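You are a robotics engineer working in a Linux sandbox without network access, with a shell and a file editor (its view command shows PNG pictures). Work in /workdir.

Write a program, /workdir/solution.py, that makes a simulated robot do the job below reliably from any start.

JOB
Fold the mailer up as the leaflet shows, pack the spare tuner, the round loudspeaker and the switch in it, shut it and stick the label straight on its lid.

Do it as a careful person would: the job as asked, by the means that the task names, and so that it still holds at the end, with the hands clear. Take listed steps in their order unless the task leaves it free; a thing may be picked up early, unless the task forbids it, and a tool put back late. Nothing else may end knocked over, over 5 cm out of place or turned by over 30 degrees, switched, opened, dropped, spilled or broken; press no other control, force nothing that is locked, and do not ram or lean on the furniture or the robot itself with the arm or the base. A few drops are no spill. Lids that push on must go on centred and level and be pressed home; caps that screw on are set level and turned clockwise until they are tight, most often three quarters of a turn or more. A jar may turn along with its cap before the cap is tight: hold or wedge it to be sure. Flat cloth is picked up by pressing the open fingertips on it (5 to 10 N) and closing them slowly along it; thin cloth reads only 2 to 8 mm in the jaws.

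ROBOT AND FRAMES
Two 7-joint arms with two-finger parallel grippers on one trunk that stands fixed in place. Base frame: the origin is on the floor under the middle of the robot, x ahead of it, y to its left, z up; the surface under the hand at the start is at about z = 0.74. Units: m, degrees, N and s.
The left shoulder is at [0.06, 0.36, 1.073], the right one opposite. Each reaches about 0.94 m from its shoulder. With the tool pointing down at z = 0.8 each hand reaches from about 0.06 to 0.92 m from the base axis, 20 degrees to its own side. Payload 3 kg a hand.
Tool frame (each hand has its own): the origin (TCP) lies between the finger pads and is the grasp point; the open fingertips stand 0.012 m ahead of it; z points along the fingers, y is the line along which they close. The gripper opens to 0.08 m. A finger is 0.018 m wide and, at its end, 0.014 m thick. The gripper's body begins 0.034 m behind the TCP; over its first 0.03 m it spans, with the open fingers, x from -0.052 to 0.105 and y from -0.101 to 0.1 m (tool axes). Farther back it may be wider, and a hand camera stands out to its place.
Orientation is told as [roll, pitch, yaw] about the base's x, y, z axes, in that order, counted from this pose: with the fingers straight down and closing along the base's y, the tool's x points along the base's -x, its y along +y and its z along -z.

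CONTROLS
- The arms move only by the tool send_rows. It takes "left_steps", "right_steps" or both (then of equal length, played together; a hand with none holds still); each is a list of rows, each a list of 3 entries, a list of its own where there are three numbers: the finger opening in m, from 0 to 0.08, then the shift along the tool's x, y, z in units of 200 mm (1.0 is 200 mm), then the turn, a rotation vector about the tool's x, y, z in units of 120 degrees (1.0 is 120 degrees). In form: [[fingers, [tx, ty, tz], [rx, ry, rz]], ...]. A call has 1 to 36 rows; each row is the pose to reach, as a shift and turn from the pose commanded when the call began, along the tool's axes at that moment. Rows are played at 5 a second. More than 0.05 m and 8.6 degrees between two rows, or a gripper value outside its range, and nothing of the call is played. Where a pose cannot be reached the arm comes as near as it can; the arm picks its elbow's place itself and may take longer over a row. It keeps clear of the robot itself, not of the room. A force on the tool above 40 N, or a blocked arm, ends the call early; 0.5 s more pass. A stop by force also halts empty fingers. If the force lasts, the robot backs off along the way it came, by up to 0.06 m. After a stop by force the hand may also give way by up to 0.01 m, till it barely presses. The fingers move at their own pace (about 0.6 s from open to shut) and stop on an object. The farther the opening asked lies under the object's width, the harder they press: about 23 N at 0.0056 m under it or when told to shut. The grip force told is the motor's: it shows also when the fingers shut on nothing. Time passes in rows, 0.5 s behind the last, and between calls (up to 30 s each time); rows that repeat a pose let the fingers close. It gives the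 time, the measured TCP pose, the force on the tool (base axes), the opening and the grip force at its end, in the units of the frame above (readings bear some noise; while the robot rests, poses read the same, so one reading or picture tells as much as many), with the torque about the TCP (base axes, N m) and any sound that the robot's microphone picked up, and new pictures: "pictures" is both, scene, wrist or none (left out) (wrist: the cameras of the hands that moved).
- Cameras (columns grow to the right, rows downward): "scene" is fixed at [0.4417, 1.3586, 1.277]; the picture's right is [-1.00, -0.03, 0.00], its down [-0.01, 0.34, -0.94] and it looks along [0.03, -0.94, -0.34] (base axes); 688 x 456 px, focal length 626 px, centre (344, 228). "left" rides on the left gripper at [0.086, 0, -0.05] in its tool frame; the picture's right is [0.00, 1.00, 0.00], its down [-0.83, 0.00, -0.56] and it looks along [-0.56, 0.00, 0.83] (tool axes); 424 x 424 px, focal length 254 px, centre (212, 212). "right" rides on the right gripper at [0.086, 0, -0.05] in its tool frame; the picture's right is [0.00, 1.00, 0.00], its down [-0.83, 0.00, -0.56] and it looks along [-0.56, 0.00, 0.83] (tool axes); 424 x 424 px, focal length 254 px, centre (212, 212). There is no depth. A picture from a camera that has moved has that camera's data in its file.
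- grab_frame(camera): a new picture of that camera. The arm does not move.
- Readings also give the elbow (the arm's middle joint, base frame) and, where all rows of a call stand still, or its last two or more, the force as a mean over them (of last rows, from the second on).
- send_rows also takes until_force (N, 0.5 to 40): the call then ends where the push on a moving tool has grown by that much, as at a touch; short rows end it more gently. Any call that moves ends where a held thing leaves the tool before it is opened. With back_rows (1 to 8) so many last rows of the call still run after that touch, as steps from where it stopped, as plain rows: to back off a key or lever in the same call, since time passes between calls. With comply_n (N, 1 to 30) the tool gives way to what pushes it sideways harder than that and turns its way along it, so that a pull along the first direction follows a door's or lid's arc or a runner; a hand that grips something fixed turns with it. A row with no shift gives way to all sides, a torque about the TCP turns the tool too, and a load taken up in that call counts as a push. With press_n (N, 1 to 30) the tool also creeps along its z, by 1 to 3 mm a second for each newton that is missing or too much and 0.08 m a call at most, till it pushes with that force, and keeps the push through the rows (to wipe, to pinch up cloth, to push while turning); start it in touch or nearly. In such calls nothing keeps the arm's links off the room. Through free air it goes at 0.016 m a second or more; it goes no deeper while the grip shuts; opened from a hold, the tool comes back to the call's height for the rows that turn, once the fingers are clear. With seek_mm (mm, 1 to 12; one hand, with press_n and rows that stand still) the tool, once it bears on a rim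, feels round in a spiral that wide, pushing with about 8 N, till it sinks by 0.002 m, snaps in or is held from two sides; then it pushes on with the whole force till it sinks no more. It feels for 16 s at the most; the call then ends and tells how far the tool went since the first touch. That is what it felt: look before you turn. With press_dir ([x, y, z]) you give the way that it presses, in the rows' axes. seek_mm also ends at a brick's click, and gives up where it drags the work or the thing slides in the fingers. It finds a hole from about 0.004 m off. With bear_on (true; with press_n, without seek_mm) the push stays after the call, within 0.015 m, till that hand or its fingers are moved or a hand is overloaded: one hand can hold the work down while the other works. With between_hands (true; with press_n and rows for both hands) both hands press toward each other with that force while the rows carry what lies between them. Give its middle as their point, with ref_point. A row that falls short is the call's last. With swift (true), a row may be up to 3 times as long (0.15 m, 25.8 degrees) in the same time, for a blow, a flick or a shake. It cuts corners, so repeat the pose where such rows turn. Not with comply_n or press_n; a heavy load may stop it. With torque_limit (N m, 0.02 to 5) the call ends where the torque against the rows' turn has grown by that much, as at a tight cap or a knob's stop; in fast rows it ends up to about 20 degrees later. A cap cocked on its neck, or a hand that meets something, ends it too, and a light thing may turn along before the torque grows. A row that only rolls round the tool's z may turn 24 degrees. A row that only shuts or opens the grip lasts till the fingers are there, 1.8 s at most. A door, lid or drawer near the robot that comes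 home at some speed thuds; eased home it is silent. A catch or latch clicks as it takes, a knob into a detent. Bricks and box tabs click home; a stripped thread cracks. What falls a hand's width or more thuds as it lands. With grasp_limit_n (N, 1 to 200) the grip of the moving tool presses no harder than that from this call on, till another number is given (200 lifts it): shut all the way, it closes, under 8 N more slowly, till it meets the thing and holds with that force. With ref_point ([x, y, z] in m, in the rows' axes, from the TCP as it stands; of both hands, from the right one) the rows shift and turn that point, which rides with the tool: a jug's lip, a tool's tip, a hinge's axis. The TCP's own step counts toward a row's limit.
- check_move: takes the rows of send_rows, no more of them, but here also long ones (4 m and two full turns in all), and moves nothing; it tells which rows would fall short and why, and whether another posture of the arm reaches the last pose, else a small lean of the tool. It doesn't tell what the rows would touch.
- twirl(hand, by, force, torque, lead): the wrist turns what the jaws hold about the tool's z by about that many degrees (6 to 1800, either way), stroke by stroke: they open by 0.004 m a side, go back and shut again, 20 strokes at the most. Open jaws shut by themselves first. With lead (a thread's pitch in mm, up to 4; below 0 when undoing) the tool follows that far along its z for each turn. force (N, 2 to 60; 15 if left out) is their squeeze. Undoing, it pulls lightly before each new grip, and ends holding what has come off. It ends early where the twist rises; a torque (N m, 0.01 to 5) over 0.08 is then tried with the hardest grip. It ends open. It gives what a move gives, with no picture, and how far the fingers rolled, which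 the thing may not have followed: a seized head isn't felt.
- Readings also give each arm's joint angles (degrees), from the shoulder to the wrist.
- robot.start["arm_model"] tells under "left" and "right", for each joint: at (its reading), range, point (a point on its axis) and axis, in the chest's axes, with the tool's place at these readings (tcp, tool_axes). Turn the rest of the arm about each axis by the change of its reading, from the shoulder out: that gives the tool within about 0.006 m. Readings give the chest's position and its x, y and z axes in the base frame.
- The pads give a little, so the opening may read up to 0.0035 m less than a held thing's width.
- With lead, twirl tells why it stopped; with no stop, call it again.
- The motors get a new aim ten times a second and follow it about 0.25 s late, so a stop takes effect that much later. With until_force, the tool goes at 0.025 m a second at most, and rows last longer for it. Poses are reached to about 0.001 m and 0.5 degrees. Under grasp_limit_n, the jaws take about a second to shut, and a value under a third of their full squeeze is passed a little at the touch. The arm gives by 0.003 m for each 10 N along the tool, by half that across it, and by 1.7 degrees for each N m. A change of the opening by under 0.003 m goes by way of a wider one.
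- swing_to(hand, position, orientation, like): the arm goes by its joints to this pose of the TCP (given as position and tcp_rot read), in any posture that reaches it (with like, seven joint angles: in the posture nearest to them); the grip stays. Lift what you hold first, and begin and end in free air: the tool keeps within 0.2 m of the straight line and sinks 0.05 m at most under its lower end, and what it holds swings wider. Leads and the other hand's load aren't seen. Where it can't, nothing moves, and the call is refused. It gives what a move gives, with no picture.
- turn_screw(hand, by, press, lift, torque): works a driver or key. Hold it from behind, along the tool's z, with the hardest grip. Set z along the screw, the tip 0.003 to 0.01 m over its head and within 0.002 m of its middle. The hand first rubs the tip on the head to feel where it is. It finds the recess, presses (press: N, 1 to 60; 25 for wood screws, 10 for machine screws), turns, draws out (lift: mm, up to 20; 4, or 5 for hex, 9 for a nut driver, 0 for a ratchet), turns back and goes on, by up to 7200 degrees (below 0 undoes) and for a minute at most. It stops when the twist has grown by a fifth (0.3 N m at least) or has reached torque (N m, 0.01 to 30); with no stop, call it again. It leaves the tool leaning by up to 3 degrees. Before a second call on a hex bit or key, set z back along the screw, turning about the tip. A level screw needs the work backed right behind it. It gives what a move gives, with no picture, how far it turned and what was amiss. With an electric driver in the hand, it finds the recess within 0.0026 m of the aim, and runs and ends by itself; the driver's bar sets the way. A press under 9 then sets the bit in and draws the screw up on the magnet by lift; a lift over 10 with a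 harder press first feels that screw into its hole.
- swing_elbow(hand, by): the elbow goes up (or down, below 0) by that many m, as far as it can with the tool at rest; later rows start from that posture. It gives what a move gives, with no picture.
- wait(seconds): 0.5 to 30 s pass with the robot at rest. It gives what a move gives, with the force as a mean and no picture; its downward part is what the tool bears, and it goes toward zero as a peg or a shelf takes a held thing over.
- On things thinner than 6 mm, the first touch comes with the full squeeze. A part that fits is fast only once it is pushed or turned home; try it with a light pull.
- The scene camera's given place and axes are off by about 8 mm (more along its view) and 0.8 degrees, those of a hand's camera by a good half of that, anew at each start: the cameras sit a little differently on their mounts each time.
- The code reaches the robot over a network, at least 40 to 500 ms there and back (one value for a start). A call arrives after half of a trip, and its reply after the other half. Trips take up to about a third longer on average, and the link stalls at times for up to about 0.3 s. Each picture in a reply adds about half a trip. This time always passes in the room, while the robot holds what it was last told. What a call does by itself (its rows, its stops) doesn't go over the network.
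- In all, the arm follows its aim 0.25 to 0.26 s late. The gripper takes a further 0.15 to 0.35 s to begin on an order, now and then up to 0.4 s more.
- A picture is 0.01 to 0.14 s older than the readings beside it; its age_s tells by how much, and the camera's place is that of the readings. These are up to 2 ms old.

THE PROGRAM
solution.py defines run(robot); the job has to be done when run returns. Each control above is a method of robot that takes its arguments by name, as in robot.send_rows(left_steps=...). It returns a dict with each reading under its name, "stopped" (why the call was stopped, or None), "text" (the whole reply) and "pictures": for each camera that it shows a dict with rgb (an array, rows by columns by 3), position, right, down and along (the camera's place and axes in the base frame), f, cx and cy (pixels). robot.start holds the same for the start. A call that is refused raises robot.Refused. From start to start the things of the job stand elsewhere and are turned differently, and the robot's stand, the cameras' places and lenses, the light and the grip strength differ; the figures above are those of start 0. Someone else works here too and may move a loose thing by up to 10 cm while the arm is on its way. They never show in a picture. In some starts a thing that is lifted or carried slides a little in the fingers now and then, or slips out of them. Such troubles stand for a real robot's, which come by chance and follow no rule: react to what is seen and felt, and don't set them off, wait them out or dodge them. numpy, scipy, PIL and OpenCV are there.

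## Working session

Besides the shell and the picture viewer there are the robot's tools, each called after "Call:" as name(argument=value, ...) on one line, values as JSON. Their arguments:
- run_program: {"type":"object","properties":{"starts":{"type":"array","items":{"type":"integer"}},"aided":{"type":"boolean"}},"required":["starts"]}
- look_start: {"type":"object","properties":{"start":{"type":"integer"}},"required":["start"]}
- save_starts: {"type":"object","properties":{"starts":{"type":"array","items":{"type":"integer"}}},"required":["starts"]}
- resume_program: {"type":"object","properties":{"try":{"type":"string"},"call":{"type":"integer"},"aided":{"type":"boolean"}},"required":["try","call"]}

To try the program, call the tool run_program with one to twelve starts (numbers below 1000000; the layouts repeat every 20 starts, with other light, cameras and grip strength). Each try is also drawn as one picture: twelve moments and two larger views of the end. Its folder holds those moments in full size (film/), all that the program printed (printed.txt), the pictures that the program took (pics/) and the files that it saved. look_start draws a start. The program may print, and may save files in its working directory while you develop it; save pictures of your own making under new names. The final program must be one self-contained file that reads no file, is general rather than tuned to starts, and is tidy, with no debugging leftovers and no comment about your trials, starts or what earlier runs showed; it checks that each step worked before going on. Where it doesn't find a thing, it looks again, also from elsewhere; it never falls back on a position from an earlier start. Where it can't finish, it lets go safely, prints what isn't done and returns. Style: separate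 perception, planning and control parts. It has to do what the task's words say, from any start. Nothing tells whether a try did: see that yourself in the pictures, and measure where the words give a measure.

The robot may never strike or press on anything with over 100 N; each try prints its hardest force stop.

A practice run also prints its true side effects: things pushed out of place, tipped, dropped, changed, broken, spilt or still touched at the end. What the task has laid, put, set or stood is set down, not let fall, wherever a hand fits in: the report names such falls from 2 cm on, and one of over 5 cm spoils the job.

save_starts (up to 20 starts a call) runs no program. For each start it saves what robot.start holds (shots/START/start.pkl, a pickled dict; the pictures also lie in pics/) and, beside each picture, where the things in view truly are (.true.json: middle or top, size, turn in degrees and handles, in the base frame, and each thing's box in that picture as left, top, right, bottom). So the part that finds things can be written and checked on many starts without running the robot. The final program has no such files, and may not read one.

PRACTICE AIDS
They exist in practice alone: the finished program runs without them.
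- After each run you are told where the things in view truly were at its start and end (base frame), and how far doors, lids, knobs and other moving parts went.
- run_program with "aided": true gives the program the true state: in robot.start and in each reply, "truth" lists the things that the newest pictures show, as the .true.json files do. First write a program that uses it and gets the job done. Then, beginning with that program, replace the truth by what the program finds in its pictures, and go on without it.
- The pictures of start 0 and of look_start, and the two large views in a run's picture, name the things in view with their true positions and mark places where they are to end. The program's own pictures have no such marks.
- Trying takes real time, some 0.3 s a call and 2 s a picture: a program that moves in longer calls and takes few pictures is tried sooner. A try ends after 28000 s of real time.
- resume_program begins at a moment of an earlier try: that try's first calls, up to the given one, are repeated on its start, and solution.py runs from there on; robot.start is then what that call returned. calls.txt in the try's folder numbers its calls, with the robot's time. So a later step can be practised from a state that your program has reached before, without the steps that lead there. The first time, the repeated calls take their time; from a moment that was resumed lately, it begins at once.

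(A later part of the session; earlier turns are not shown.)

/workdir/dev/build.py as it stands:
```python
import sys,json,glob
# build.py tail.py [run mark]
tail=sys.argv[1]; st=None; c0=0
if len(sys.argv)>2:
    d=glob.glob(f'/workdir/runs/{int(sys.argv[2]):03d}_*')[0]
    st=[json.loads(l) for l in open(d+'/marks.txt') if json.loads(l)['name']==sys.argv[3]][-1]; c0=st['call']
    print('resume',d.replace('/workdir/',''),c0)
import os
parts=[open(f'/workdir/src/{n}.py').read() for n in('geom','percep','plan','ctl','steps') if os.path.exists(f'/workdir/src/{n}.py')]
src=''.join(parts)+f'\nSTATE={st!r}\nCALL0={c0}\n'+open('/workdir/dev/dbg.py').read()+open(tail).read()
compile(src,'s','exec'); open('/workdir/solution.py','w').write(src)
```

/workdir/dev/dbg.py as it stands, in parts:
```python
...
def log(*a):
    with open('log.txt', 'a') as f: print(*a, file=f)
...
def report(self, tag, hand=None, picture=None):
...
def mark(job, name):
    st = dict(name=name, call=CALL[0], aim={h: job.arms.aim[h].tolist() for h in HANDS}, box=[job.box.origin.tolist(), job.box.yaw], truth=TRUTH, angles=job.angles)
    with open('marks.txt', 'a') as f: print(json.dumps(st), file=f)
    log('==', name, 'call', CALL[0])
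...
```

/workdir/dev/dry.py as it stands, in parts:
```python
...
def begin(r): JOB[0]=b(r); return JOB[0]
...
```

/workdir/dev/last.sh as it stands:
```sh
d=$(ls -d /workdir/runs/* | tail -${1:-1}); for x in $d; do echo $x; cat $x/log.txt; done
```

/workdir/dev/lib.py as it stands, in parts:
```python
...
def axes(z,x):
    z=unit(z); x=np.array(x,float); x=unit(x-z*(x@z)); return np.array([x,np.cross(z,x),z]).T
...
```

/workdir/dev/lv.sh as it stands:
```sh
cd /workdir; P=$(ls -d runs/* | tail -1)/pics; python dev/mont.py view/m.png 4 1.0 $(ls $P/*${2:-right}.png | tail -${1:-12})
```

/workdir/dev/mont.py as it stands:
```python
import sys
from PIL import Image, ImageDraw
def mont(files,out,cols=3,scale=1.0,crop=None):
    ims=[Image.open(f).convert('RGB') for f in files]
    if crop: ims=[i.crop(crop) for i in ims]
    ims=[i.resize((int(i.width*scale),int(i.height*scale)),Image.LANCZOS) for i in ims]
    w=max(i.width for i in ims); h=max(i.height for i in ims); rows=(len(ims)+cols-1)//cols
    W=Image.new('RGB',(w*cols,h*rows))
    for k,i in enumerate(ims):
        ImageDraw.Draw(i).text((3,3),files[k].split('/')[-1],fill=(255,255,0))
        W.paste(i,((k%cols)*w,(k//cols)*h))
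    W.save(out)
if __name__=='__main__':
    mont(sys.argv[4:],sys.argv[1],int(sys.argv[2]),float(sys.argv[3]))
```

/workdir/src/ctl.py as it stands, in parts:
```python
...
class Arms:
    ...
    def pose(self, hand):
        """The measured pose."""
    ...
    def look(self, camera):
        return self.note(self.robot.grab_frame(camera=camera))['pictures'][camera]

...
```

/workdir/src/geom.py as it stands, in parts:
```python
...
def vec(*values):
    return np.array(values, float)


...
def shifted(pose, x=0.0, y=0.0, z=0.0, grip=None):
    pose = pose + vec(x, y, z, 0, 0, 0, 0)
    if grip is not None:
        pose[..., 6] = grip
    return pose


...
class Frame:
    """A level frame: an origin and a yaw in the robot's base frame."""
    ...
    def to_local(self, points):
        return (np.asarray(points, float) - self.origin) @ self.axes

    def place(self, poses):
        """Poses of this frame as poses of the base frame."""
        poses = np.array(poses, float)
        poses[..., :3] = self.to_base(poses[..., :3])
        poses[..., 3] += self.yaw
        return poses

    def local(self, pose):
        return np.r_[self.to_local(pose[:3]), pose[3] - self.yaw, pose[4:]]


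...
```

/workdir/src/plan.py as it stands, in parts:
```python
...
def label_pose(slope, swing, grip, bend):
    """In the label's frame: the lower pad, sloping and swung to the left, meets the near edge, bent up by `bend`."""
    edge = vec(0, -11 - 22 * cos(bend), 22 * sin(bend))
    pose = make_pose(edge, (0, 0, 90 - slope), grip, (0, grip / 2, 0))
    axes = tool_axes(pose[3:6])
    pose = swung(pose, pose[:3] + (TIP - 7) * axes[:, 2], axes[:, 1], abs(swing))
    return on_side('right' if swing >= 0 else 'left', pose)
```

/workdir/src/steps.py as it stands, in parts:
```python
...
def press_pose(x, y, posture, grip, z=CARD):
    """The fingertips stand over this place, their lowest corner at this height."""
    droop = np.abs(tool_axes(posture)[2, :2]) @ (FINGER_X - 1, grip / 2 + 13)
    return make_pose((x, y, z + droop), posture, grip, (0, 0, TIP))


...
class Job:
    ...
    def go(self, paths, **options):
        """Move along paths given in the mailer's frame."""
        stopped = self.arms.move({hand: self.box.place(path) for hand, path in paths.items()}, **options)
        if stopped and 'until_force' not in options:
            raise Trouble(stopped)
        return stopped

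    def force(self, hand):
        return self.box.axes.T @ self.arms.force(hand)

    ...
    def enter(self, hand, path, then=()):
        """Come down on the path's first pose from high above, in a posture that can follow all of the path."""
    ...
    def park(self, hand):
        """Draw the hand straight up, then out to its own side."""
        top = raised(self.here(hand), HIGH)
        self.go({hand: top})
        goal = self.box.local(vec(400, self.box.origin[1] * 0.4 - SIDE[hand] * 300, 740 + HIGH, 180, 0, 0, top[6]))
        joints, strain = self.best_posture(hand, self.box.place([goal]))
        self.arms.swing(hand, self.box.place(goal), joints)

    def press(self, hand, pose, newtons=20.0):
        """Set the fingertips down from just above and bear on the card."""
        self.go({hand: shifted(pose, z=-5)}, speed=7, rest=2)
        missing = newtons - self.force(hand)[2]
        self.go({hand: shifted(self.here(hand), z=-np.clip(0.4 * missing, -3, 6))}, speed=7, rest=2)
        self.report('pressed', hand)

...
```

```bash
cd /workdir; sh dev/last.sh; sh dev/lv.sh
```

```text
/workdir/runs/047_start1
   posture right [-146.   39.  135.  157.  131.   -0.  108.] strain 1.9 [1.2 0.1 0.  0.1 0.  0.  0.3 0. ]
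== before call 9
11 lifted [ 28.5 -29.2  13.6] F [-0.1 -0.1 -0.1] M [ 14.6 -24.2   0. ] g15.7 label [0. 0. 3.] -76.0 0 [0.815, 0.822]
14 shut [ 28.7 -30.3  13.1] F [-0.1 -0.7  0. ] M [-24.2 -55.8  50. ] g0.1 label [0. 0. 7.] -76.0 0 [0.815, 0.828]
== shut call 14
16 1 [ 28.7 -30.1  13.3] F [-0.3 -0.8 -0.8] M [-160.  -145.6  -40. ] g0.1 label [0. 0. 7.] -76.0 0 [0.815, 0.828]
18 2 [ 28.6 -29.6  14.3] F [-0.7 -0.  -5.2] M [-179.4 -140.8   30. ] g0.1 label [0. 0. 8.] -76.0 0 [0.816, 0.829]
20 3 [ 28.4 -28.5  15.3] F [-0.7  0.1 -9.8] M [-174.5 -121.4  -40. ] g0.1 label [0.2 1.  8. ] -76.0 1 [0.816, 0.83]
22 5 [ 28.5 -28.4  16.6] F [  1.    3.1 -11.8] M [-215.7 -203.9 -140. ] g0.1 label [-0.5  2.2  9. ] -76.0 1 [0.817, 0.831]
== end call 22
```

View /workdir/view/m.png

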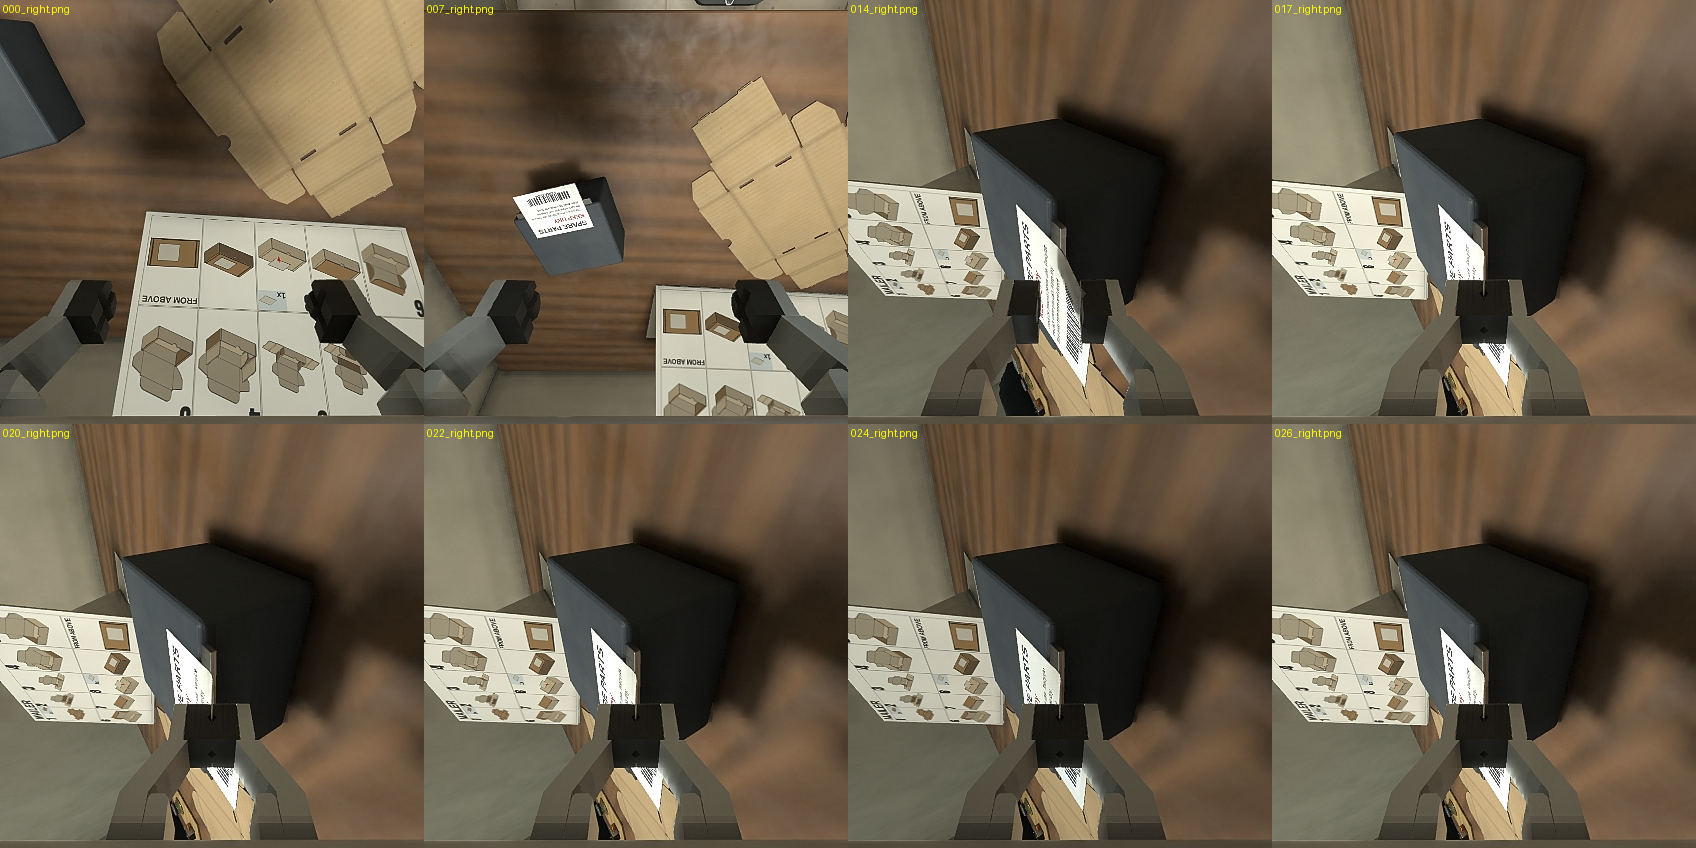

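```bash
cd /workdir; cat > dev/t2.py <<'E'
def run(robot):
    job = begin(robot); A = job.arms; job.wall_y = -500
    try:
        A.look('scene'); job.box = Frame((500, 0, 740), -90); job.park('left'); job.park('right'); A.look('right')
        t = TRUTH['label']; L = Frame(vec(*t['centre']) * 1000, t['yaw'])
        loc = lambda p: job.box.local(L.place(p))
        def rep(tag, pics='right'):
            for p in pics.split(): A.look(p)
            t = TRUTH['label']; log(CALL[0], tag, L.local(A.pose('right'))[:3], 'F', L.axes.T @ A.force('right'), 'M', 1000 * L.axes.T @ A.reading['right_moment'], 'L', L.axes.T @ A.force('left'), 'label', L.to_local(vec(*t['centre']) * 1000), t['yaw'], t.get('tilt'), t['foot_top_z'])
        P = lambda bend, g=16: label_pose(31, 0, g, bend)
        job.enter('right', [loc(shifted(P(0), y=-20)), loc(P(0)), loc(shifted(P(30), z=60))])
        hold = loc(press_pose(0, 47, (90, 12, 0), 60, 0))
        job.enter('left', [shifted(hold, z=6)])
        job.press('left', hold, 30)
        mark(job, 'before')
        job.go({'right': [loc(shifted(P(b), y=-0.5 - b / 15)) for b in (0, 10, 16)]}, speed=8, rest=2); rep('lifted')
        p = shifted(P(16), y=-2)
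        for g in (8, 0):
            job.go({'right': loc(shifted(p, grip=g))}, rest=3)
        rep('shut')
        mark(job, 'shut')
        p = shifted(p, grip=0)
        for k in (2, 4, 5, 6, 7, 8, 9, 10, 11, 13, 20):
            job.go({'right': loc(shifted(p, z=k))}, speed=10, rest=2)
            rep(k)
            if np.linalg.norm(A.force('right')) > 33: break
        mark(job, 'end')
    except Trouble as e:
        log('TROUBLE', e); job.report('trouble', 'left right', 'scene left right')
E
python dev/build.py dev/t2.py; python dev/dry.py 11 | grep -v label
```

```text
   posture right [  0.  -4.  41. 139. -75.  56.  37.] strain 0.8 [0.  0.  0.  0.6 0.  0.1 0.1 0. ]
   posture left [  43.   67.    3.   17.   -0.  108. -168.] strain 15.9 [0.  4.3 5.4 0.  1.3 2.3 0.  2.5]
   JOINT LIMIT run left [[  43.   82.    3.    9.   -0.  101. -168.]]
   JOINT LIMIT run left [[  43.   88.    3.    7.   -0.   97. -168.]]
   JOINT LIMIT run left [[  43.   88.    3.    8.   -0.   96. -168.]]
== before
run:job.go({'right': [loc(shifted(P(b), y=-0.5 - b / 1 {'hands R:palm': 29, 'hands R:f-0': 29}
== shut
run:job.go({'right': loc(shifted(p, z=k))}, speed=10,  {'hands L:xbox': 29}
run:job.go({'right': loc(shifted(p, z=k))}, speed=10,  {'hands L:xbox': 28}
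run:job.go({'right': loc(shifted(p, z=k))}, speed=10,  {'hands L:xbox': 27}
run:job.go({'right': loc(shifted(p, z=k))}, speed=10,  {'hands L:xbox': 22}
== end
```

Call:
run_program(starts=[11], aided=true)

```text
start 11: the program crashed; ended at 12 s after 11 calls; force stops 0; side effects: none; picture: runs/048_start11/film.png
truly, at the start (base frame, m): mailer middle [0.476, 0.173, 0.741], turned -80.0 degrees; spare tuner middle [0.786, 0.52, 0.753], turned 16.0 degrees; mailer inside top [0.48, 0.174, 0.743], turned -80.0 degrees; round loudspeaker middle [0.71, 0.493, 0.757], turned -74.0 degrees; switch middle [0.634, 0.469, 0.755], turned -74.0 degrees; label middle [0.557, -0.14, 0.815], turned -122.0 degrees; mailer right wall top middle [0.503, 0.023, 0.741], turned to 0.0 degrees (shut 90.0, open 0.0); mailer right outer wall middle [0.498, 0.054, 0.741], turned to -0.0 degrees (shut 90.0, open 0.0); mailer right inner wall middle [0.508, -0.006, 0.741], turned to 0.0 degrees (shut 90.0, open 0.0); mailer right back ear middle [0.575, 0.075, 0.741], turned to 0.0 degrees (shut 90.0, open 0.0); mailer left inner wall middle [0.444, 0.352, 0.741], turned to 0.0 degrees (shut 90.0, open 0.0); mailer left wall top middle [0.45, 0.322, 0.741], turned to 0.0 degrees (shut 90.0, open 0.0); mailer right front ear middle [0.418, 0.047, 0.741], turned to -0.0 degrees (shut 90.0, open 0.0); mailer right lid wing middle [0.653, 0.101, 0.741], turned to 0.0 degrees (shut 90.0, open 0.0); mailer left outer wall middle [0.455, 0.292, 0.741], turned to -0.0 degrees (shut 90.0, open 0.0); label feeder middle [0.599, -0.167, 0.777], turned -122.0 degrees
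truly, at the end (base frame, m): mailer middle [0.476, 0.173, 0.741], turned -80.0 degrees; spare tuner middle [0.786, 0.52, 0.753], turned 16.0 degrees; mailer inside top [0.48, 0.174, 0.743], turned -80.0 degrees; round loudspeaker middle [0.71, 0.493, 0.757], turned -74.0 degrees; switch middle [0.634, 0.469, 0.755], turned -74.0 degrees; label middle [0.557, -0.14, 0.815], turned -122.0 degrees; label feeder middle [0.599, -0.167, 0.777], turned -122.0 degrees; mailer right inner wall middle [0.508, -0.006, 0.741], turned to 0.0 degrees (shut 90.0, open 0.0); mailer right wall top middle [0.503, 0.023, 0.741], turned to 0.0 degrees (shut 90.0, open 0.0); mailer right outer wall middle [0.498, 0.054, 0.741], turned to -0.0 degrees (shut 90.0, open 0.0); mailer right front ear middle [0.418, 0.047, 0.741], turned to -0.0 degrees (shut 90.0, open 0.0); mailer right back ear middle [0.575, 0.075, 0.741], turned to 0.0 degrees (shut 90.0, open 0.0); mailer right lid wing middle [0.653, 0.101, 0.741], turned to 0.0 degrees (shut 90.0, open 0.0); mailer left front ear middle [0.378, 0.27, 0.741], turned to -0.0 degrees (shut 90.0, open 0.0); mailer left wall top middle [0.45, 0.322, 0.741], turned to 0.0 degrees (shut 90.0, open 0.0); mailer left outer wall middle [0.455, 0.292, 0.741], turned to -0.0 degrees (shut 90.0, open 0.0)
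truly, parts that move: mailer right wall top turns from 90 (shut) to 0 (open) degrees: 0 at the start, 0 to 0 on the way, 0 at the end; mailer right outer wall turns from 90 (shut) to 0 (open) degrees: -0 at the start, -0 to -0 on the way, -0 at the end; mailer right inner wall turns from 90 (shut) to 0 (open) degrees: 0 at the start, 0 to 0 on the way, 0 at the end; mailer right back ear turns from 90 (shut) to 0 (open) degrees: 0 at the start, 0 to 0 on the way, 0 at the end; mailer left inner wall turns from 90 (shut) to 0 (open) degrees: 0 at the start, 0 to 0 on the way, 0 at the end; mailer left wall top turns from 90 (shut) to 0 (open) degrees: 0 at the start, 0 to 0 on the way, 0 at the end; mailer right front ear turns from 90 (shut) to 0 (open) degrees: -0 at the start, -0 to -0 on the way, -0 at the end; mailer right lid wing turns from 90 (shut) to 0 (open) degrees: 0 at the start, 0 to 0 on the way, 0 at the end
Traceback (most recent call last):
  File "solution.py", line 974, in run
    job.enter('left', [shifted(hold, z=6)])
    ~~~~~~~~~^^^^^^^^^^^^^^^^^^^^^^^^^^^^^^
  File "solution.py", line 529, in enter
    stopped = self.arms.swing(hand, self.box.place(above), joints)
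  File "solution.py", line 458, in swing
    reply = self.note(self.robot.swing_to(hand=hand, position=(pose[:3] / 1000).tolist(), like=joints.tolist(),
                      ~~~~~~~~~~~~~~~~~~~^^^^^^^^^^^^^^^^^^^^^^^^^^^^^^^^^^^^^^^^^^^^^^^^^^^^^^^^^^^^^^^^^^^^^^
Refused: it found no way there; nothing moved
```

```bash
cd /workdir; sh dev/last.sh; sh dev/lv.sh 4
```

```text
/workdir/runs/048_start11
   posture right [  0.  -4.  41. 139. -75.  56.  37.] strain 0.8 [0.  0.  0.  0.6 0.  0.1 0.1 0. ]
   posture left [  43.   67.    3.   17.   -0.  108. -168.] strain 15.8 [0.  4.3 5.4 0.  1.3 2.3 0.  2.5]
```

```bash
cd /workdir; ls; wc -l src/*.py dev/*.py; cat dev/t2.py
```

```text
dev
pics
runs
shots
solution.py
src
start0
view
  109 src/ctl.py
  152 src/geom.py
  202 src/plan.py
  426 src/steps.py
   11 dev/build.py
   56 dev/clear.py
   69 dev/dbg.py
   46 dev/dry.py
   19 dev/hinges.py
  116 dev/lib.py
   24 dev/maps.py
    3 dev/matplotlib_free.py
    4 dev/mk.py
   14 dev/mont.py
   22 dev/rect.py
   11 dev/summ.py
   11 dev/t1.py
   29 dev/t2.py
   33 dev/x0.py
   23 dev/x1.py
   54 dev/x2.py
   36 dev/x3.py
   47 dev/x4.py
   35 dev/x5.py
   14 dev/x6.py
   20 dev/x7.py
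   19 dev/x8.py
 1605 total
def run(robot):
    job = begin(robot); A = job.arms; job.wall_y = -500
    try:
        A.look('scene'); job.box = Frame((500, 0, 740), -90); job.park('left'); job.park('right'); A.look('right')
        t = TRUTH['label']; L = Frame(vec(*t['centre']) * 1000, t['yaw'])
        loc = lambda p: job.box.local(L.place(p))
        def rep(tag, pics='right'):
            for p in pics.split(): A.look(p)
            t = TRUTH['label']; log(CALL[0], tag, L.local(A.pose('right'))[:3], 'F', L.axes.T @ A.force('right'), 'M', 1000 * L.axes.T @ A.reading['right_moment'], 'L', L.axes.T @ A.force('left'), 'label', L.to_local(vec(*t['centre']) * 1000), t['yaw'], t.get('tilt'), t['foot_top_z'])
        P = lambda bend, g=16: label_pose(31, 0, g, bend)
        job.enter('right', [loc(shifted(P(0), y=-20)), loc(P(0)), loc(shifted(P(30), z=60))])
        hold = loc(press_pose(0, 47, (90, 12, 0), 60, 0))
        job.enter('left', [shifted(hold, z=6)])
        job.press('left', hold, 30)
        mark(job, 'before')
        job.go({'right': [loc(shifted(P(b), y=-0.5 - b / 15)) for b in (0, 10, 16)]}, speed=8, rest=2); rep('lifted')
        p = shifted(P(16), y=-2)
        for g in (8, 0):
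            job.go({'right': loc(shifted(p, grip=g))}, rest=3)
        rep('shut')
        mark(job, 'shut')
        p = shifted(p, grip=0)
        for k in (2, 4, 5, 6, 7, 8, 9, 10, 11, 13, 20):
            job.go({'right': loc(shifted(p, z=k))}, speed=10, rest=2)
            rep(k)
            if np.linalg.norm(A.force('right')) > 33: break
        mark(job, 'end')
    except Trouble as e:
        log('TROUBLE', e); job.report('trouble', 'left right', 'scene left right')
```

```bash
cd /workdir; cat src/geom.py src/ctl.py
```

```text
import re

import cv2
import numpy as np
from scipy import ndimage, optimize
from scipy.spatial.transform import Rotation

HANDS = ('left', 'right')
SIDE = {'left': -1, 'right': 1}
OTHER = {'left': 'right', 'right': 'left'}
SHOULDER = {'left': (60.0, 360.0), 'right': (60.0, -360.0)}
FLIP = np.diag([1.0, -1.0, -1.0])


def vec(*values):
    return np.array(values, float)


def sin(degrees):
    return np.sin(np.radians(degrees))


def cos(degrees):
    return np.cos(np.radians(degrees))


def bearing(v):
    return np.degrees(np.arctan2(v[1], v[0]))


def wrap(angle, middle=0.0, period=360.0):
    """The angle, shifted by whole periods to lie nearest to middle."""
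    return (angle - middle + period / 2) % period - period / 2 + middle


def span(first, last, step):
    """Evenly spaced values from first to last, at most step apart."""
    return np.linspace(first, last, max(1, int(np.ceil(abs(last - first) / step))) + 1)


def turn(axis, degrees):
    return Rotation.from_rotvec(np.asarray(axis, float) * np.radians(degrees)).as_matrix()


def yaw_matrix(degrees):
    return turn((0, 0, 1), degrees)


def tool_axes(posture):
    """Tool axes for (azimuth of the camera's side, pitch towards that side, roll)."""
    return Rotation.from_euler('ZYX', posture, degrees=True).as_matrix() @ FLIP


def make_pose(point, posture, grip, at=(0, 0, 0)):
    """The pose [x, y, z, azimuth, pitch, roll, grip] that puts the tool's point `at` on `point`."""
    return np.r_[np.asarray(point, float) - tool_axes(posture) @ np.asarray(at, float), posture, grip]


def shifted(pose, x=0.0, y=0.0, z=0.0, grip=None):
    pose = pose + vec(x, y, z, 0, 0, 0, 0)
    if grip is not None:
        pose[..., 6] = grip
    return pose


def swung(pose, pivot, axis, degrees):
    """The pose, turned about an axis through the pivot."""
    rotation = turn(axis, degrees)
    posture = Rotation.from_matrix(rotation @ tool_axes(pose[3:6]) @ FLIP).as_euler('ZYX', degrees=True)
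    return np.r_[pivot + rotation @ (pose[:3] - pivot), posture, pose[6]]


class Frame:
    """A level frame: an origin and a yaw in the robot's base frame."""

    def __init__(self, origin, yaw):
        self.origin, self.yaw = np.array(origin, float), float(yaw)
        self.axes = yaw_matrix(yaw)

    def to_base(self, points):
        return np.asarray(points, float) @ self.axes.T + self.origin

    def to_local(self, points):
        return (np.asarray(points, float) - self.origin) @ self.axes

    def place(self, poses):
        """Poses of this frame as poses of the base frame."""
        poses = np.array(poses, float)
        poses[..., :3] = self.to_base(poses[..., :3])
        poses[..., 3] += self.yaw
        return poses

    def local(self, pose):
        return np.r_[self.to_local(pose[:3]), pose[3] - self.yaw, pose[4:]]


# The blank lies in its own frame: origin under the middle of the base, y towards the lid.
CARD = 3.0
BASE_X, BASE_Y, WALL, EAR_X, TOP, INNER = 93.2, 53.5, 55.0, 90.0, 6.9, 52.0
LID_Y, TUCK_Y, TUCK, WING_X = 108.5, 212.0, 48.0, 82.0


def mirrored(half):
    return half + [(-x, y) for x, y in reversed(half)]


def panel_table():
    """Per panel: its parent, a point of its crease, the way it extends, and its flat outline."""
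    ear = [(90, 55.3), (134.5, 55.3), (138, 59), (138, 89), (114, 104.5), (90, 106)]
    panels = {
        'base': (None, (0, 0), (0, 1), mirrored([(93.2, -53.5), (93.2, 53.5)])),
        'front wall': ('base', (0, -53.5), (0, -1),
                       mirrored([(0, -97), (8, -100), (11, -108), (90, -108), (90, -53.5)])),
        'back wall': ('base', (0, 53.5), (0, 1), mirrored([(90, 53.5), (90, 108.5)])),
        'lid': ('back wall', (0, 108.5), (0, 1), mirrored([(82, 108.5), (82, 212)])),
        'tuck flap': ('lid', (0, 212), (0, 1),
                      mirrored([(77.5, 212), (77.5, 238), (74.5, 249), (66.5, 257), (55.5, 260)])),
    }
    for name, s in SIDE.items():
        side = {
            'front ear': ('front wall', 90, [(x, -y) for x, y in ear]),
            'back ear': ('back wall', 90, ear),
            'outer wall': ('base', 93.2, [(93.2, -54), (148.2, -54), (148.2, 54), (93.2, 54)]),
            'wall top': (name + ' outer wall', 148.2, [(148.2, -54), (155.1, -54), (155.1, 54), (148.2, 54)]),
            'inner wall': (name + ' wall top', 155.1,
                           [(155.1, -50), (207, -47.5), (207, -37), (210, -36), (210, -19), (207, -18),
                            (207, 18), (210, 19), (210, 36), (207, 37), (207, 47.5), (155.1, 50)]),
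            'lid wing': ('lid', 82, [(82, 112), (90, 113), (97, 116), (104, 122), (112, 131),
                                     (126, 154), (126, 189), (82, 205)]),
        }
        for part, (parent, crease, outline) in side.items():
            panels[f'{name} {part}'] = (parent, (s * crease, 0), (s, 0), [(s * x, y) for x, y in outline])
    return panels


PANELS = panel_table()


def panel_motion(name, angles):
    """Rotation and shift that take a panel from the flat blank to where these crease angles put it."""
    parent, crease, outward, _ = PANELS[name]
    if parent is None:
        return np.eye(3), np.zeros(3)
    rotation, shift = panel_motion(parent, angles)
    own = turn((outward[1], -outward[0], 0), angles.get(name, 0.0))
    pivot = vec(*crease, CARD / 2)
    return rotation @ own, shift + rotation @ (pivot - own @ pivot)


def panel_points(name, angles, flat):
    rotation, shift = panel_motion(name, angles)
    return np.asarray(flat, float) @ rotation.T + shift


class Trouble(Exception):
    """A step didn't go as it should."""


def wrist_middle(hand, point):
    """The azimuth in the middle of what the wrist can turn to, with the tool at this point."""
    return bearing(np.asarray(point[:2]) - SHOULDER[hand]) + (225.0 if hand == 'right' else 135.0)


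class Arms:
    """Drives both arms along paths of poses in the base frame and keeps track of their aims."""

    def __init__(self, robot):
        self.robot = robot
        self.reading = robot.start
        self.clicks = 0
        self.aim = {}
        for hand in HANDS:
            self.aim[hand] = self.pose(hand)

    def note(self, reply):
        if 'left_position' in reply:
            self.reading = reply
        self.clicks += str(reply.get('heard', '')).count('click')
        return reply

    def pose(self, hand):
        """The measured pose."""
        point = vec(*self.reading[hand + '_position']) * 1000
        level = Rotation.from_euler('xyz', self.reading[hand + '_tcp_rot'], degrees=True)
        posture = (level * Rotation.from_euler('z', 180, degrees=True)).as_euler('ZYX', degrees=True)
        known = hand in self.aim
        posture[0] = wrap(posture[0], self.aim[hand][3] if known else wrist_middle(hand, point))
        return np.r_[point, posture, self.aim[hand][6] if known else min(80.0, self.opening(hand))]

    def opening(self, hand):
        return self.reading[hand + '_gripper_width'] * 1000

    def force(self, hand):
        return vec(*self.reading.get(hand + '_mean force', self.reading[hand + '_ft_force']))

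    def rows(self, paths, speed, spin):
        """Each hand's poses at five a second; the hands pass their waypoints together."""
        now = {hand: self.aim[hand] for hand in paths}
        rows = {hand: [] for hand in paths}
        for k in range(max(len(path) for path in paths.values())):
            goal, count = {}, 1
            for hand, path in paths.items():
                goal[hand] = path[min(k, len(path) - 1)].copy()
                goal[hand][3] = wrap(goal[hand][3], now[hand][3])
                step = goal[hand] - now[hand]
                seconds = max(np.linalg.norm(step[:3]) / speed, np.linalg.norm(step[3:6]) / spin)
                count = max(count, int(np.ceil(5 * seconds - 1e-6)))
            for hand in paths:
                part = np.linspace(now[hand], goal[hand], count + 1)[1:]
                part[:, 6] = goal[hand][6]
                rows[hand].extend(part)
            now = goal
        return rows

    def steps(self, hand, rows):
        start, axes = self.aim[hand][:3], tool_axes(self.aim[hand][3:6])
        return [[float(row[6]) / 1000, (axes.T @ (row[:3] - start) / 200).tolist(),
                 (Rotation.from_matrix(axes.T @ tool_axes(row[3:6])).as_rotvec(degrees=True) / 120).tolist()]
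                for row in rows]

    def move(self, paths, speed=200.0, spin=35.0, rest=0, **options):
        """Play the hands' paths together; tell why the move was stopped, or None."""
        paths = {hand: np.atleast_2d(np.array(path, float)) for hand, path in paths.items()}
        rows = {hand: part + part[-1:] * rest for hand, part in self.rows(paths, speed, spin).items()}
        total, done = len(next(iter(rows.values()))), 0
        while done < total:
            count = min(36, total - done)
            while any(np.abs(part[done + count - 1] - self.aim[hand])[3:6].sum() > 160 for hand, part in rows.items()):
                count -= 1
            steps = {hand + '_steps': self.steps(hand, part[done:done + count]) for hand, part in rows.items()}
            reply = self.note(self.robot.send_rows(**steps, **options))
            stopped = reply['stopped'] or next((key for key in reply if 'out of reach' in key), None)
            slack = re.search(r'row (\d+).*left the tool', stopped or '')
            done += min(count, int(slack[1])) if slack else count
            for hand, part in rows.items():
                self.aim[hand] = part[done - 1].copy()
                if stopped:
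                    self.aim[hand] = self.pose(hand)
            if stopped and not slack:
                return stopped
        return None

    def wait(self, seconds):
        for part in np.diff(span(0, seconds, 30)):
            self.note(self.robot.wait(seconds=float(part)))

    def look(self, camera):
        return self.note(self.robot.grab_frame(camera=camera))['pictures'][camera]

    def joints(self, hand):
        return np.array(self.reading[hand + '_joint angles'])

    def swing(self, hand, pose, joints):
        """Go by the joints to a pose, in the posture nearest to these angles."""
        level = Rotation.from_euler('ZYX', pose[3:6], degrees=True) * Rotation.from_euler('z', 180, degrees=True)
        reply = self.note(self.robot.swing_to(hand=hand, position=(pose[:3] / 1000).tolist(), like=joints.tolist(),
                                              orientation=level.as_euler('xyz', degrees=True).tolist()))
        self.aim[hand] = np.r_[pose[:6], self.aim[hand][6]]
        if reply['stopped']:
            self.aim[hand] = self.pose(hand)
        return reply['stopped']
```

```bash
cd /workdir; cat src/plan.py
```

```text
class ArmModel:
    """An arm's kinematics in the base frame, from the model that the robot tells at the start."""

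    def __init__(self, start, hand):
        model, chest = start['arm_model'][hand], np.array(start['chest axes']).T
        origin = np.array(start['chest position'])
        self.hand = hand
        self.at, self.limits = np.array(model['at']), np.array(model['range'])
        self.points = 1000 * (np.array(model['point']) @ chest.T + origin)
        self.axes = np.array(model['axis']) @ chest.T
        self.tcp = 1000 * (chest @ model['tcp'] + origin)
        self.tool = chest @ np.array(model['tool_axes']).T

    def forward(self, joints):
        """For rows of joint angles: the joints' points with the TCP behind them, their axes, the tool's axes."""
        count = len(joints)
        rotation, shift, points, axes = np.tile(np.eye(3), (count, 1, 1)), np.zeros((count, 3)), [], []
        for k, (point, axis) in enumerate(zip(self.points, self.axes)):
            own = Rotation.from_rotvec(np.outer(np.radians(joints[:, k] - self.at[k]), axis)).as_matrix()
            points.append(rotation @ point + shift)
            axes.append(rotation @ axis)
            rotation = rotation @ own
            shift = points[-1] - rotation @ point
        return np.stack(points + [rotation @ self.tcp + shift], 1), np.stack(axes, 1), rotation @ self.tool

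    def approach(self, joints, pose, rounds):
        """Move by the least joint motion towards a pose, as the robot does; also gives points, Jacobians, misfits."""
        for _ in range(rounds):
            points, axes, tool = self.forward(joints)
            jacobian = np.concatenate([np.cross(axes, points[:, 7:] - points[:, :7]) / 1000, axes], 2)
            error = np.c_[(pose[:3] - points[:, 7]) / 1000,
                          Rotation.from_matrix(tool_axes(pose[3:6]) @ tool.transpose(0, 2, 1)).as_rotvec()]
            square = jacobian.transpose(0, 2, 1) @ jacobian + 1e-4 * np.eye(6)
            step = np.degrees(jacobian @ np.linalg.solve(square, error[..., None]))[..., 0]
            joints = joints + step / np.maximum(1, np.abs(step).max(1, keepdims=True) / 30)
        return joints, points, jacobian, np.linalg.norm(error, axis=1)

    def strain(self, joints, points, jacobian, misfit, other, wall_y):
        """How near each posture is to joint limits, singular poses, the other arm and the wall on the right."""
        margin = np.minimum(joints - self.limits[:, 0], self.limits[:, 1] - joints).min(1)
        weakest = np.linalg.svd(jacobian, compute_uv=False)[:, -1]
        apart = np.linalg.norm(outline_points(points)[:, :, None] - other, axis=3).min((1, 2))
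        return np.c_[np.exp(np.minimum(9, (9 - margin) / 5)), np.exp((0.05 - weakest) / 0.025),
                     np.exp((150 - apart) / 30), np.exp((wall_y + 130 - points[:, 2:7, 1].min(1)) / 20),
                     np.exp((1130 - points[:, 3, 2]) / 40), np.exp((170 + SIDE[self.hand] * points[:, 3, 1]) / 40),
                     np.abs(joints[:, 2]) / 400, 200 * misfit]

    def best_posture(self, poses, other, wall_y):
        """The joint angles at the first pose from which the arm follows all the poses most easily, and that strain."""
        random = np.random.default_rng(0)
        heading = SIDE[self.hand] * bearing(poses[0][:2] - self.points[0, :2])
        swivel = random.uniform(-50, 90, 90)
        seeds = np.c_[heading - swivel, random.uniform(-10, 45, 90), swivel, np.full(90, 130),
                      random.uniform(-140, 140, 90), random.uniform(-15, 80, 90), random.uniform(-200, 110, 90)]
        joints = start = wrap(self.approach(seeds, poses[0], 25)[0], self.limits.mean(1))
        worst = 0
        for pose in poses:
            state = self.approach(joints, pose, 3)
            joints, worst = state[0], np.maximum(worst, self.strain(*state, other, wall_y))
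        best = worst.sum(1).argmin()
        self.worst = worst[best]
        return start[best], worst[best].sum()


def outline_points(points):
    """Points along the forearm, the wrist and the hand."""
    return np.concatenate([np.linspace(points[:, a], points[:, b], 4, axis=1) for a, b in ((3, 4), (4, 6), (6, 7))], 1)


def dense(poses, step=35.0, angle=12.0):
    """The path with poses put in between, each azimuth reached the short way round."""
    out = [np.array(poses[0], float)]
    for pose in poses[1:]:
        pose = np.r_[pose[:3], wrap(pose[3], out[-1][3]), pose[4:]]
        change = pose - out[-1]
        count = int(np.ceil(max(np.linalg.norm(change[:3]) / step, np.linalg.norm(change[3:6]) / angle, 1e-6)))
        out.extend(np.linspace(out[-1], pose, count + 1)[1:])
    return np.array(out)


def raised(pose, height):
    return np.r_[pose[:2], max(pose[2], height), pose[3:]]


def on_side(side, poses):
    """Poses that were planned for the mailer's right, for the given side."""
    poses = np.array(poses, float)
    if side == 'left':
        poses[..., [0, 5]] *= -1
        poses[..., 3] = 180 - poses[..., 3]
    return poses


def ear_pose(wall, angle, gap=0.0):
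    """One finger of the open hand stands behind the right ear of a wall, the ear being at this angle."""
    way = -1 if wall == 'front' else 1
    along, push = vec(cos(angle), -way * sin(angle)), vec(-sin(angle), -way * cos(angle))
    if wall == 'front':
        hinge, posture, height = vec(EAR_X, -BASE_Y), (-90, 0, 0), 26
    else:
        hinge = vec(EAR_X, BASE_Y + np.interp(angle, (0, 40, 90, 160), (6, 0, 0, 8)))
        posture = [np.interp(angle, (0, 20, 80, 160), values)
                   for values in ((-32, -45, -90, -85), (24, 22, 18, 24), (0, 0, 0, 6))]
        height = np.interp(angle, (0, 90), (26, 30))
    radius = np.interp(angle, (0, 45, 90, 135), (39, 35, 34, 37))
    middle = hinge + radius * along - (gap + CARD / 2 + np.abs(push) @ (8.0, 8.6)) * push
    return make_pose((*middle, height), posture, 80, (0, 47, 6))


def rolled(pose, angle):
    """A pose whose camera side faces right, rolled with the box about the right crease."""
    crease = vec(BASE_X, 0, CARD / 2)
    return np.r_[crease + turn((0, 1, 0), angle) @ (pose[:3] - crease), pose[3], pose[4] + angle, pose[5:]]


def flap_pose(angle, gap=0.0):
    """The shut fingers stand behind the rim of the right flap, the flap being at this angle."""
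    rim = arc_point((BASE_X, 0), (1, 0), angle, 114, CARD / 2)
    return make_pose(rim, (-90, 0, 0), 0, (0, 14 + gap, TIP - 11))


def roll_pose(angle, grip, pitch=0.0):
    """The inner finger has pushed the right inner wall over by this angle; the outer one stands outside."""
    crease = vec(BASE_X - TOP * sin(angle / 2), 0, CARD / 2 + WALL + TOP * cos(angle / 2))
    along, outside = vec(-sin(angle), 0, cos(angle)), vec(cos(angle), 0, sin(angle))
    point = crease + 42 * along + outside * CARD / 2
    return make_pose(point, (-90, pitch, 0), grip, (0, grip / 2 + np.interp(angle, (80, 100), (13, 1)), TIP))


# Per part: width in the jaws, length, height; the jaws hold it so far from its middle and so high over its bottom.
PARTS = {
    'loudspeaker': dict(width=50, length=50, height=22, offset=0, over=10, place=(5, 8), posture=(-90, 12, 0)),
    'tuner': dict(width=40, length=71, height=15, offset=26, over=5, place=(-46.5, 0), posture=(-90, 0, -14)),
    'switch': dict(width=30, length=54, height=19, offset=18, over=6, place=(52.5, -8), posture=(-90, 0, 14)),
}


def part_pick(part, foot, azimuth):
    """The open jaws stand round a part whose bottom has its middle at `foot`."""
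    point = foot + part['offset'] * vec(cos(azimuth), sin(azimuth), 0) + (0, 0, part['over'])
    return make_pose(point, (azimuth, part['posture'][1], 0), min(80, part['width'] + 26), (0, 0, TIP))


def part_place(part):
    """The held part meets the mailer's floor; at a side it leans, to keep the finger off the wall."""
    (x, y), posture = part['place'], part['posture']
    if not posture[2]:
        return raised(make_pose((x, y, CARD + part['over']), posture, 0, (0, 0, TIP)), 28.5)
    inward = np.sign(x) * part['width'] / 2
    return make_pose((x - inward, y - part['offset'], CARD + 0.5), posture, 0, (0, inward, TIP + part['over']))


def lid_point(lid, along, outside=0.0, x=0.0, tuck=None):
    """A point of the lid, which leans forward by `lid`; with the tuck flap's angle, a point of that flap."""
    point, angle = vec(x, BASE_Y, CARD / 2 + WALL), lid
    if tuck is not None:
        point, angle = lid_point(lid, TUCK_Y - LID_Y, x=x), lid + tuck
    return point + along * vec(0, -sin(angle), cos(angle)) + outside * vec(0, cos(angle), sin(angle))


def wing_pose(angle, gap=0.0):
    """A corner of one fingertip stands behind the right wing, the wing being at this angle."""
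    hinge = lid_point(np.interp(angle, (0, 20, 60, 100, 160), (0, 5, 4, 0, -6)), 58, x=WING_X)
    along, outside = vec(cos(angle), -sin(angle), 0), vec(sin(angle), cos(angle), 0)
    radius = np.interp(angle, (0, 45), (31, 36))
    posture = [np.interp(angle, (0, 30, 160), values) for values in ((-5, -15, -85), (32, 31, 26), (0, 1, 8))]
    return make_pose(hinge + radius * along + (gap + CARD / 2) * outside, posture, 80, (-FINGER_X, 54, TIP))


def fork_pose(angle, grip):
    """The jaws stand loosely round the right end of the tuck flap, and lean forward by this angle."""
    crease = lid_point(0, 0, x=50, tuck=0)
    return swung(make_pose(crease + (0, 0, 10), (0, 12, 0), grip, (0, 0, TIP)), crease, (1, 0, 0), angle)


def tuck_pose(lid, tuck, gap=0.0):
    """The fingertips bear on the tuck flap: first with their ends on its rim, then with their edges on its face."""
    angle = lid + tuck
    pitch = np.interp(angle, (105, 165), (15, 30))
    radius = np.interp(angle, (105, 106, 165), (TUCK, TUCK - FINGER_X, 31))
    at = (-FINGER_X if angle > 105.5 else 0, 0, TIP + gap)
    return make_pose(lid_point(lid, radius, CARD / 2, 28, tuck), (-90, pitch, 0), 40, at)


def lid_pose(lid, gap=0.0):
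    """The fingertips bear on the middle of the lid from behind."""
    posture = (90, np.interp(lid, (60, 90), (20, 0)), 0)
    return make_pose(lid_point(lid, 52, CARD / 2 + gap, -28), posture, 40, (-FINGER_X, 0, TIP))


LABEL_X, LABEL_Y = 40.0, 33.0


def label_pose(slope, swing, grip, bend):
    """In the label's frame: the lower pad, sloping and swung to the left, meets the near edge, bent up by `bend`."""
    edge = vec(0, -11 - 22 * cos(bend), 22 * sin(bend))
    pose = make_pose(edge, (0, 0, 90 - slope), grip, (0, grip / 2, 0))
    axes = tool_axes(pose[3:6])
    pose = swung(pose, pose[:3] + (TIP - 7) * axes[:, 2], axes[:, 1], abs(swing))
    return on_side('right' if swing >= 0 else 'left', pose)
```

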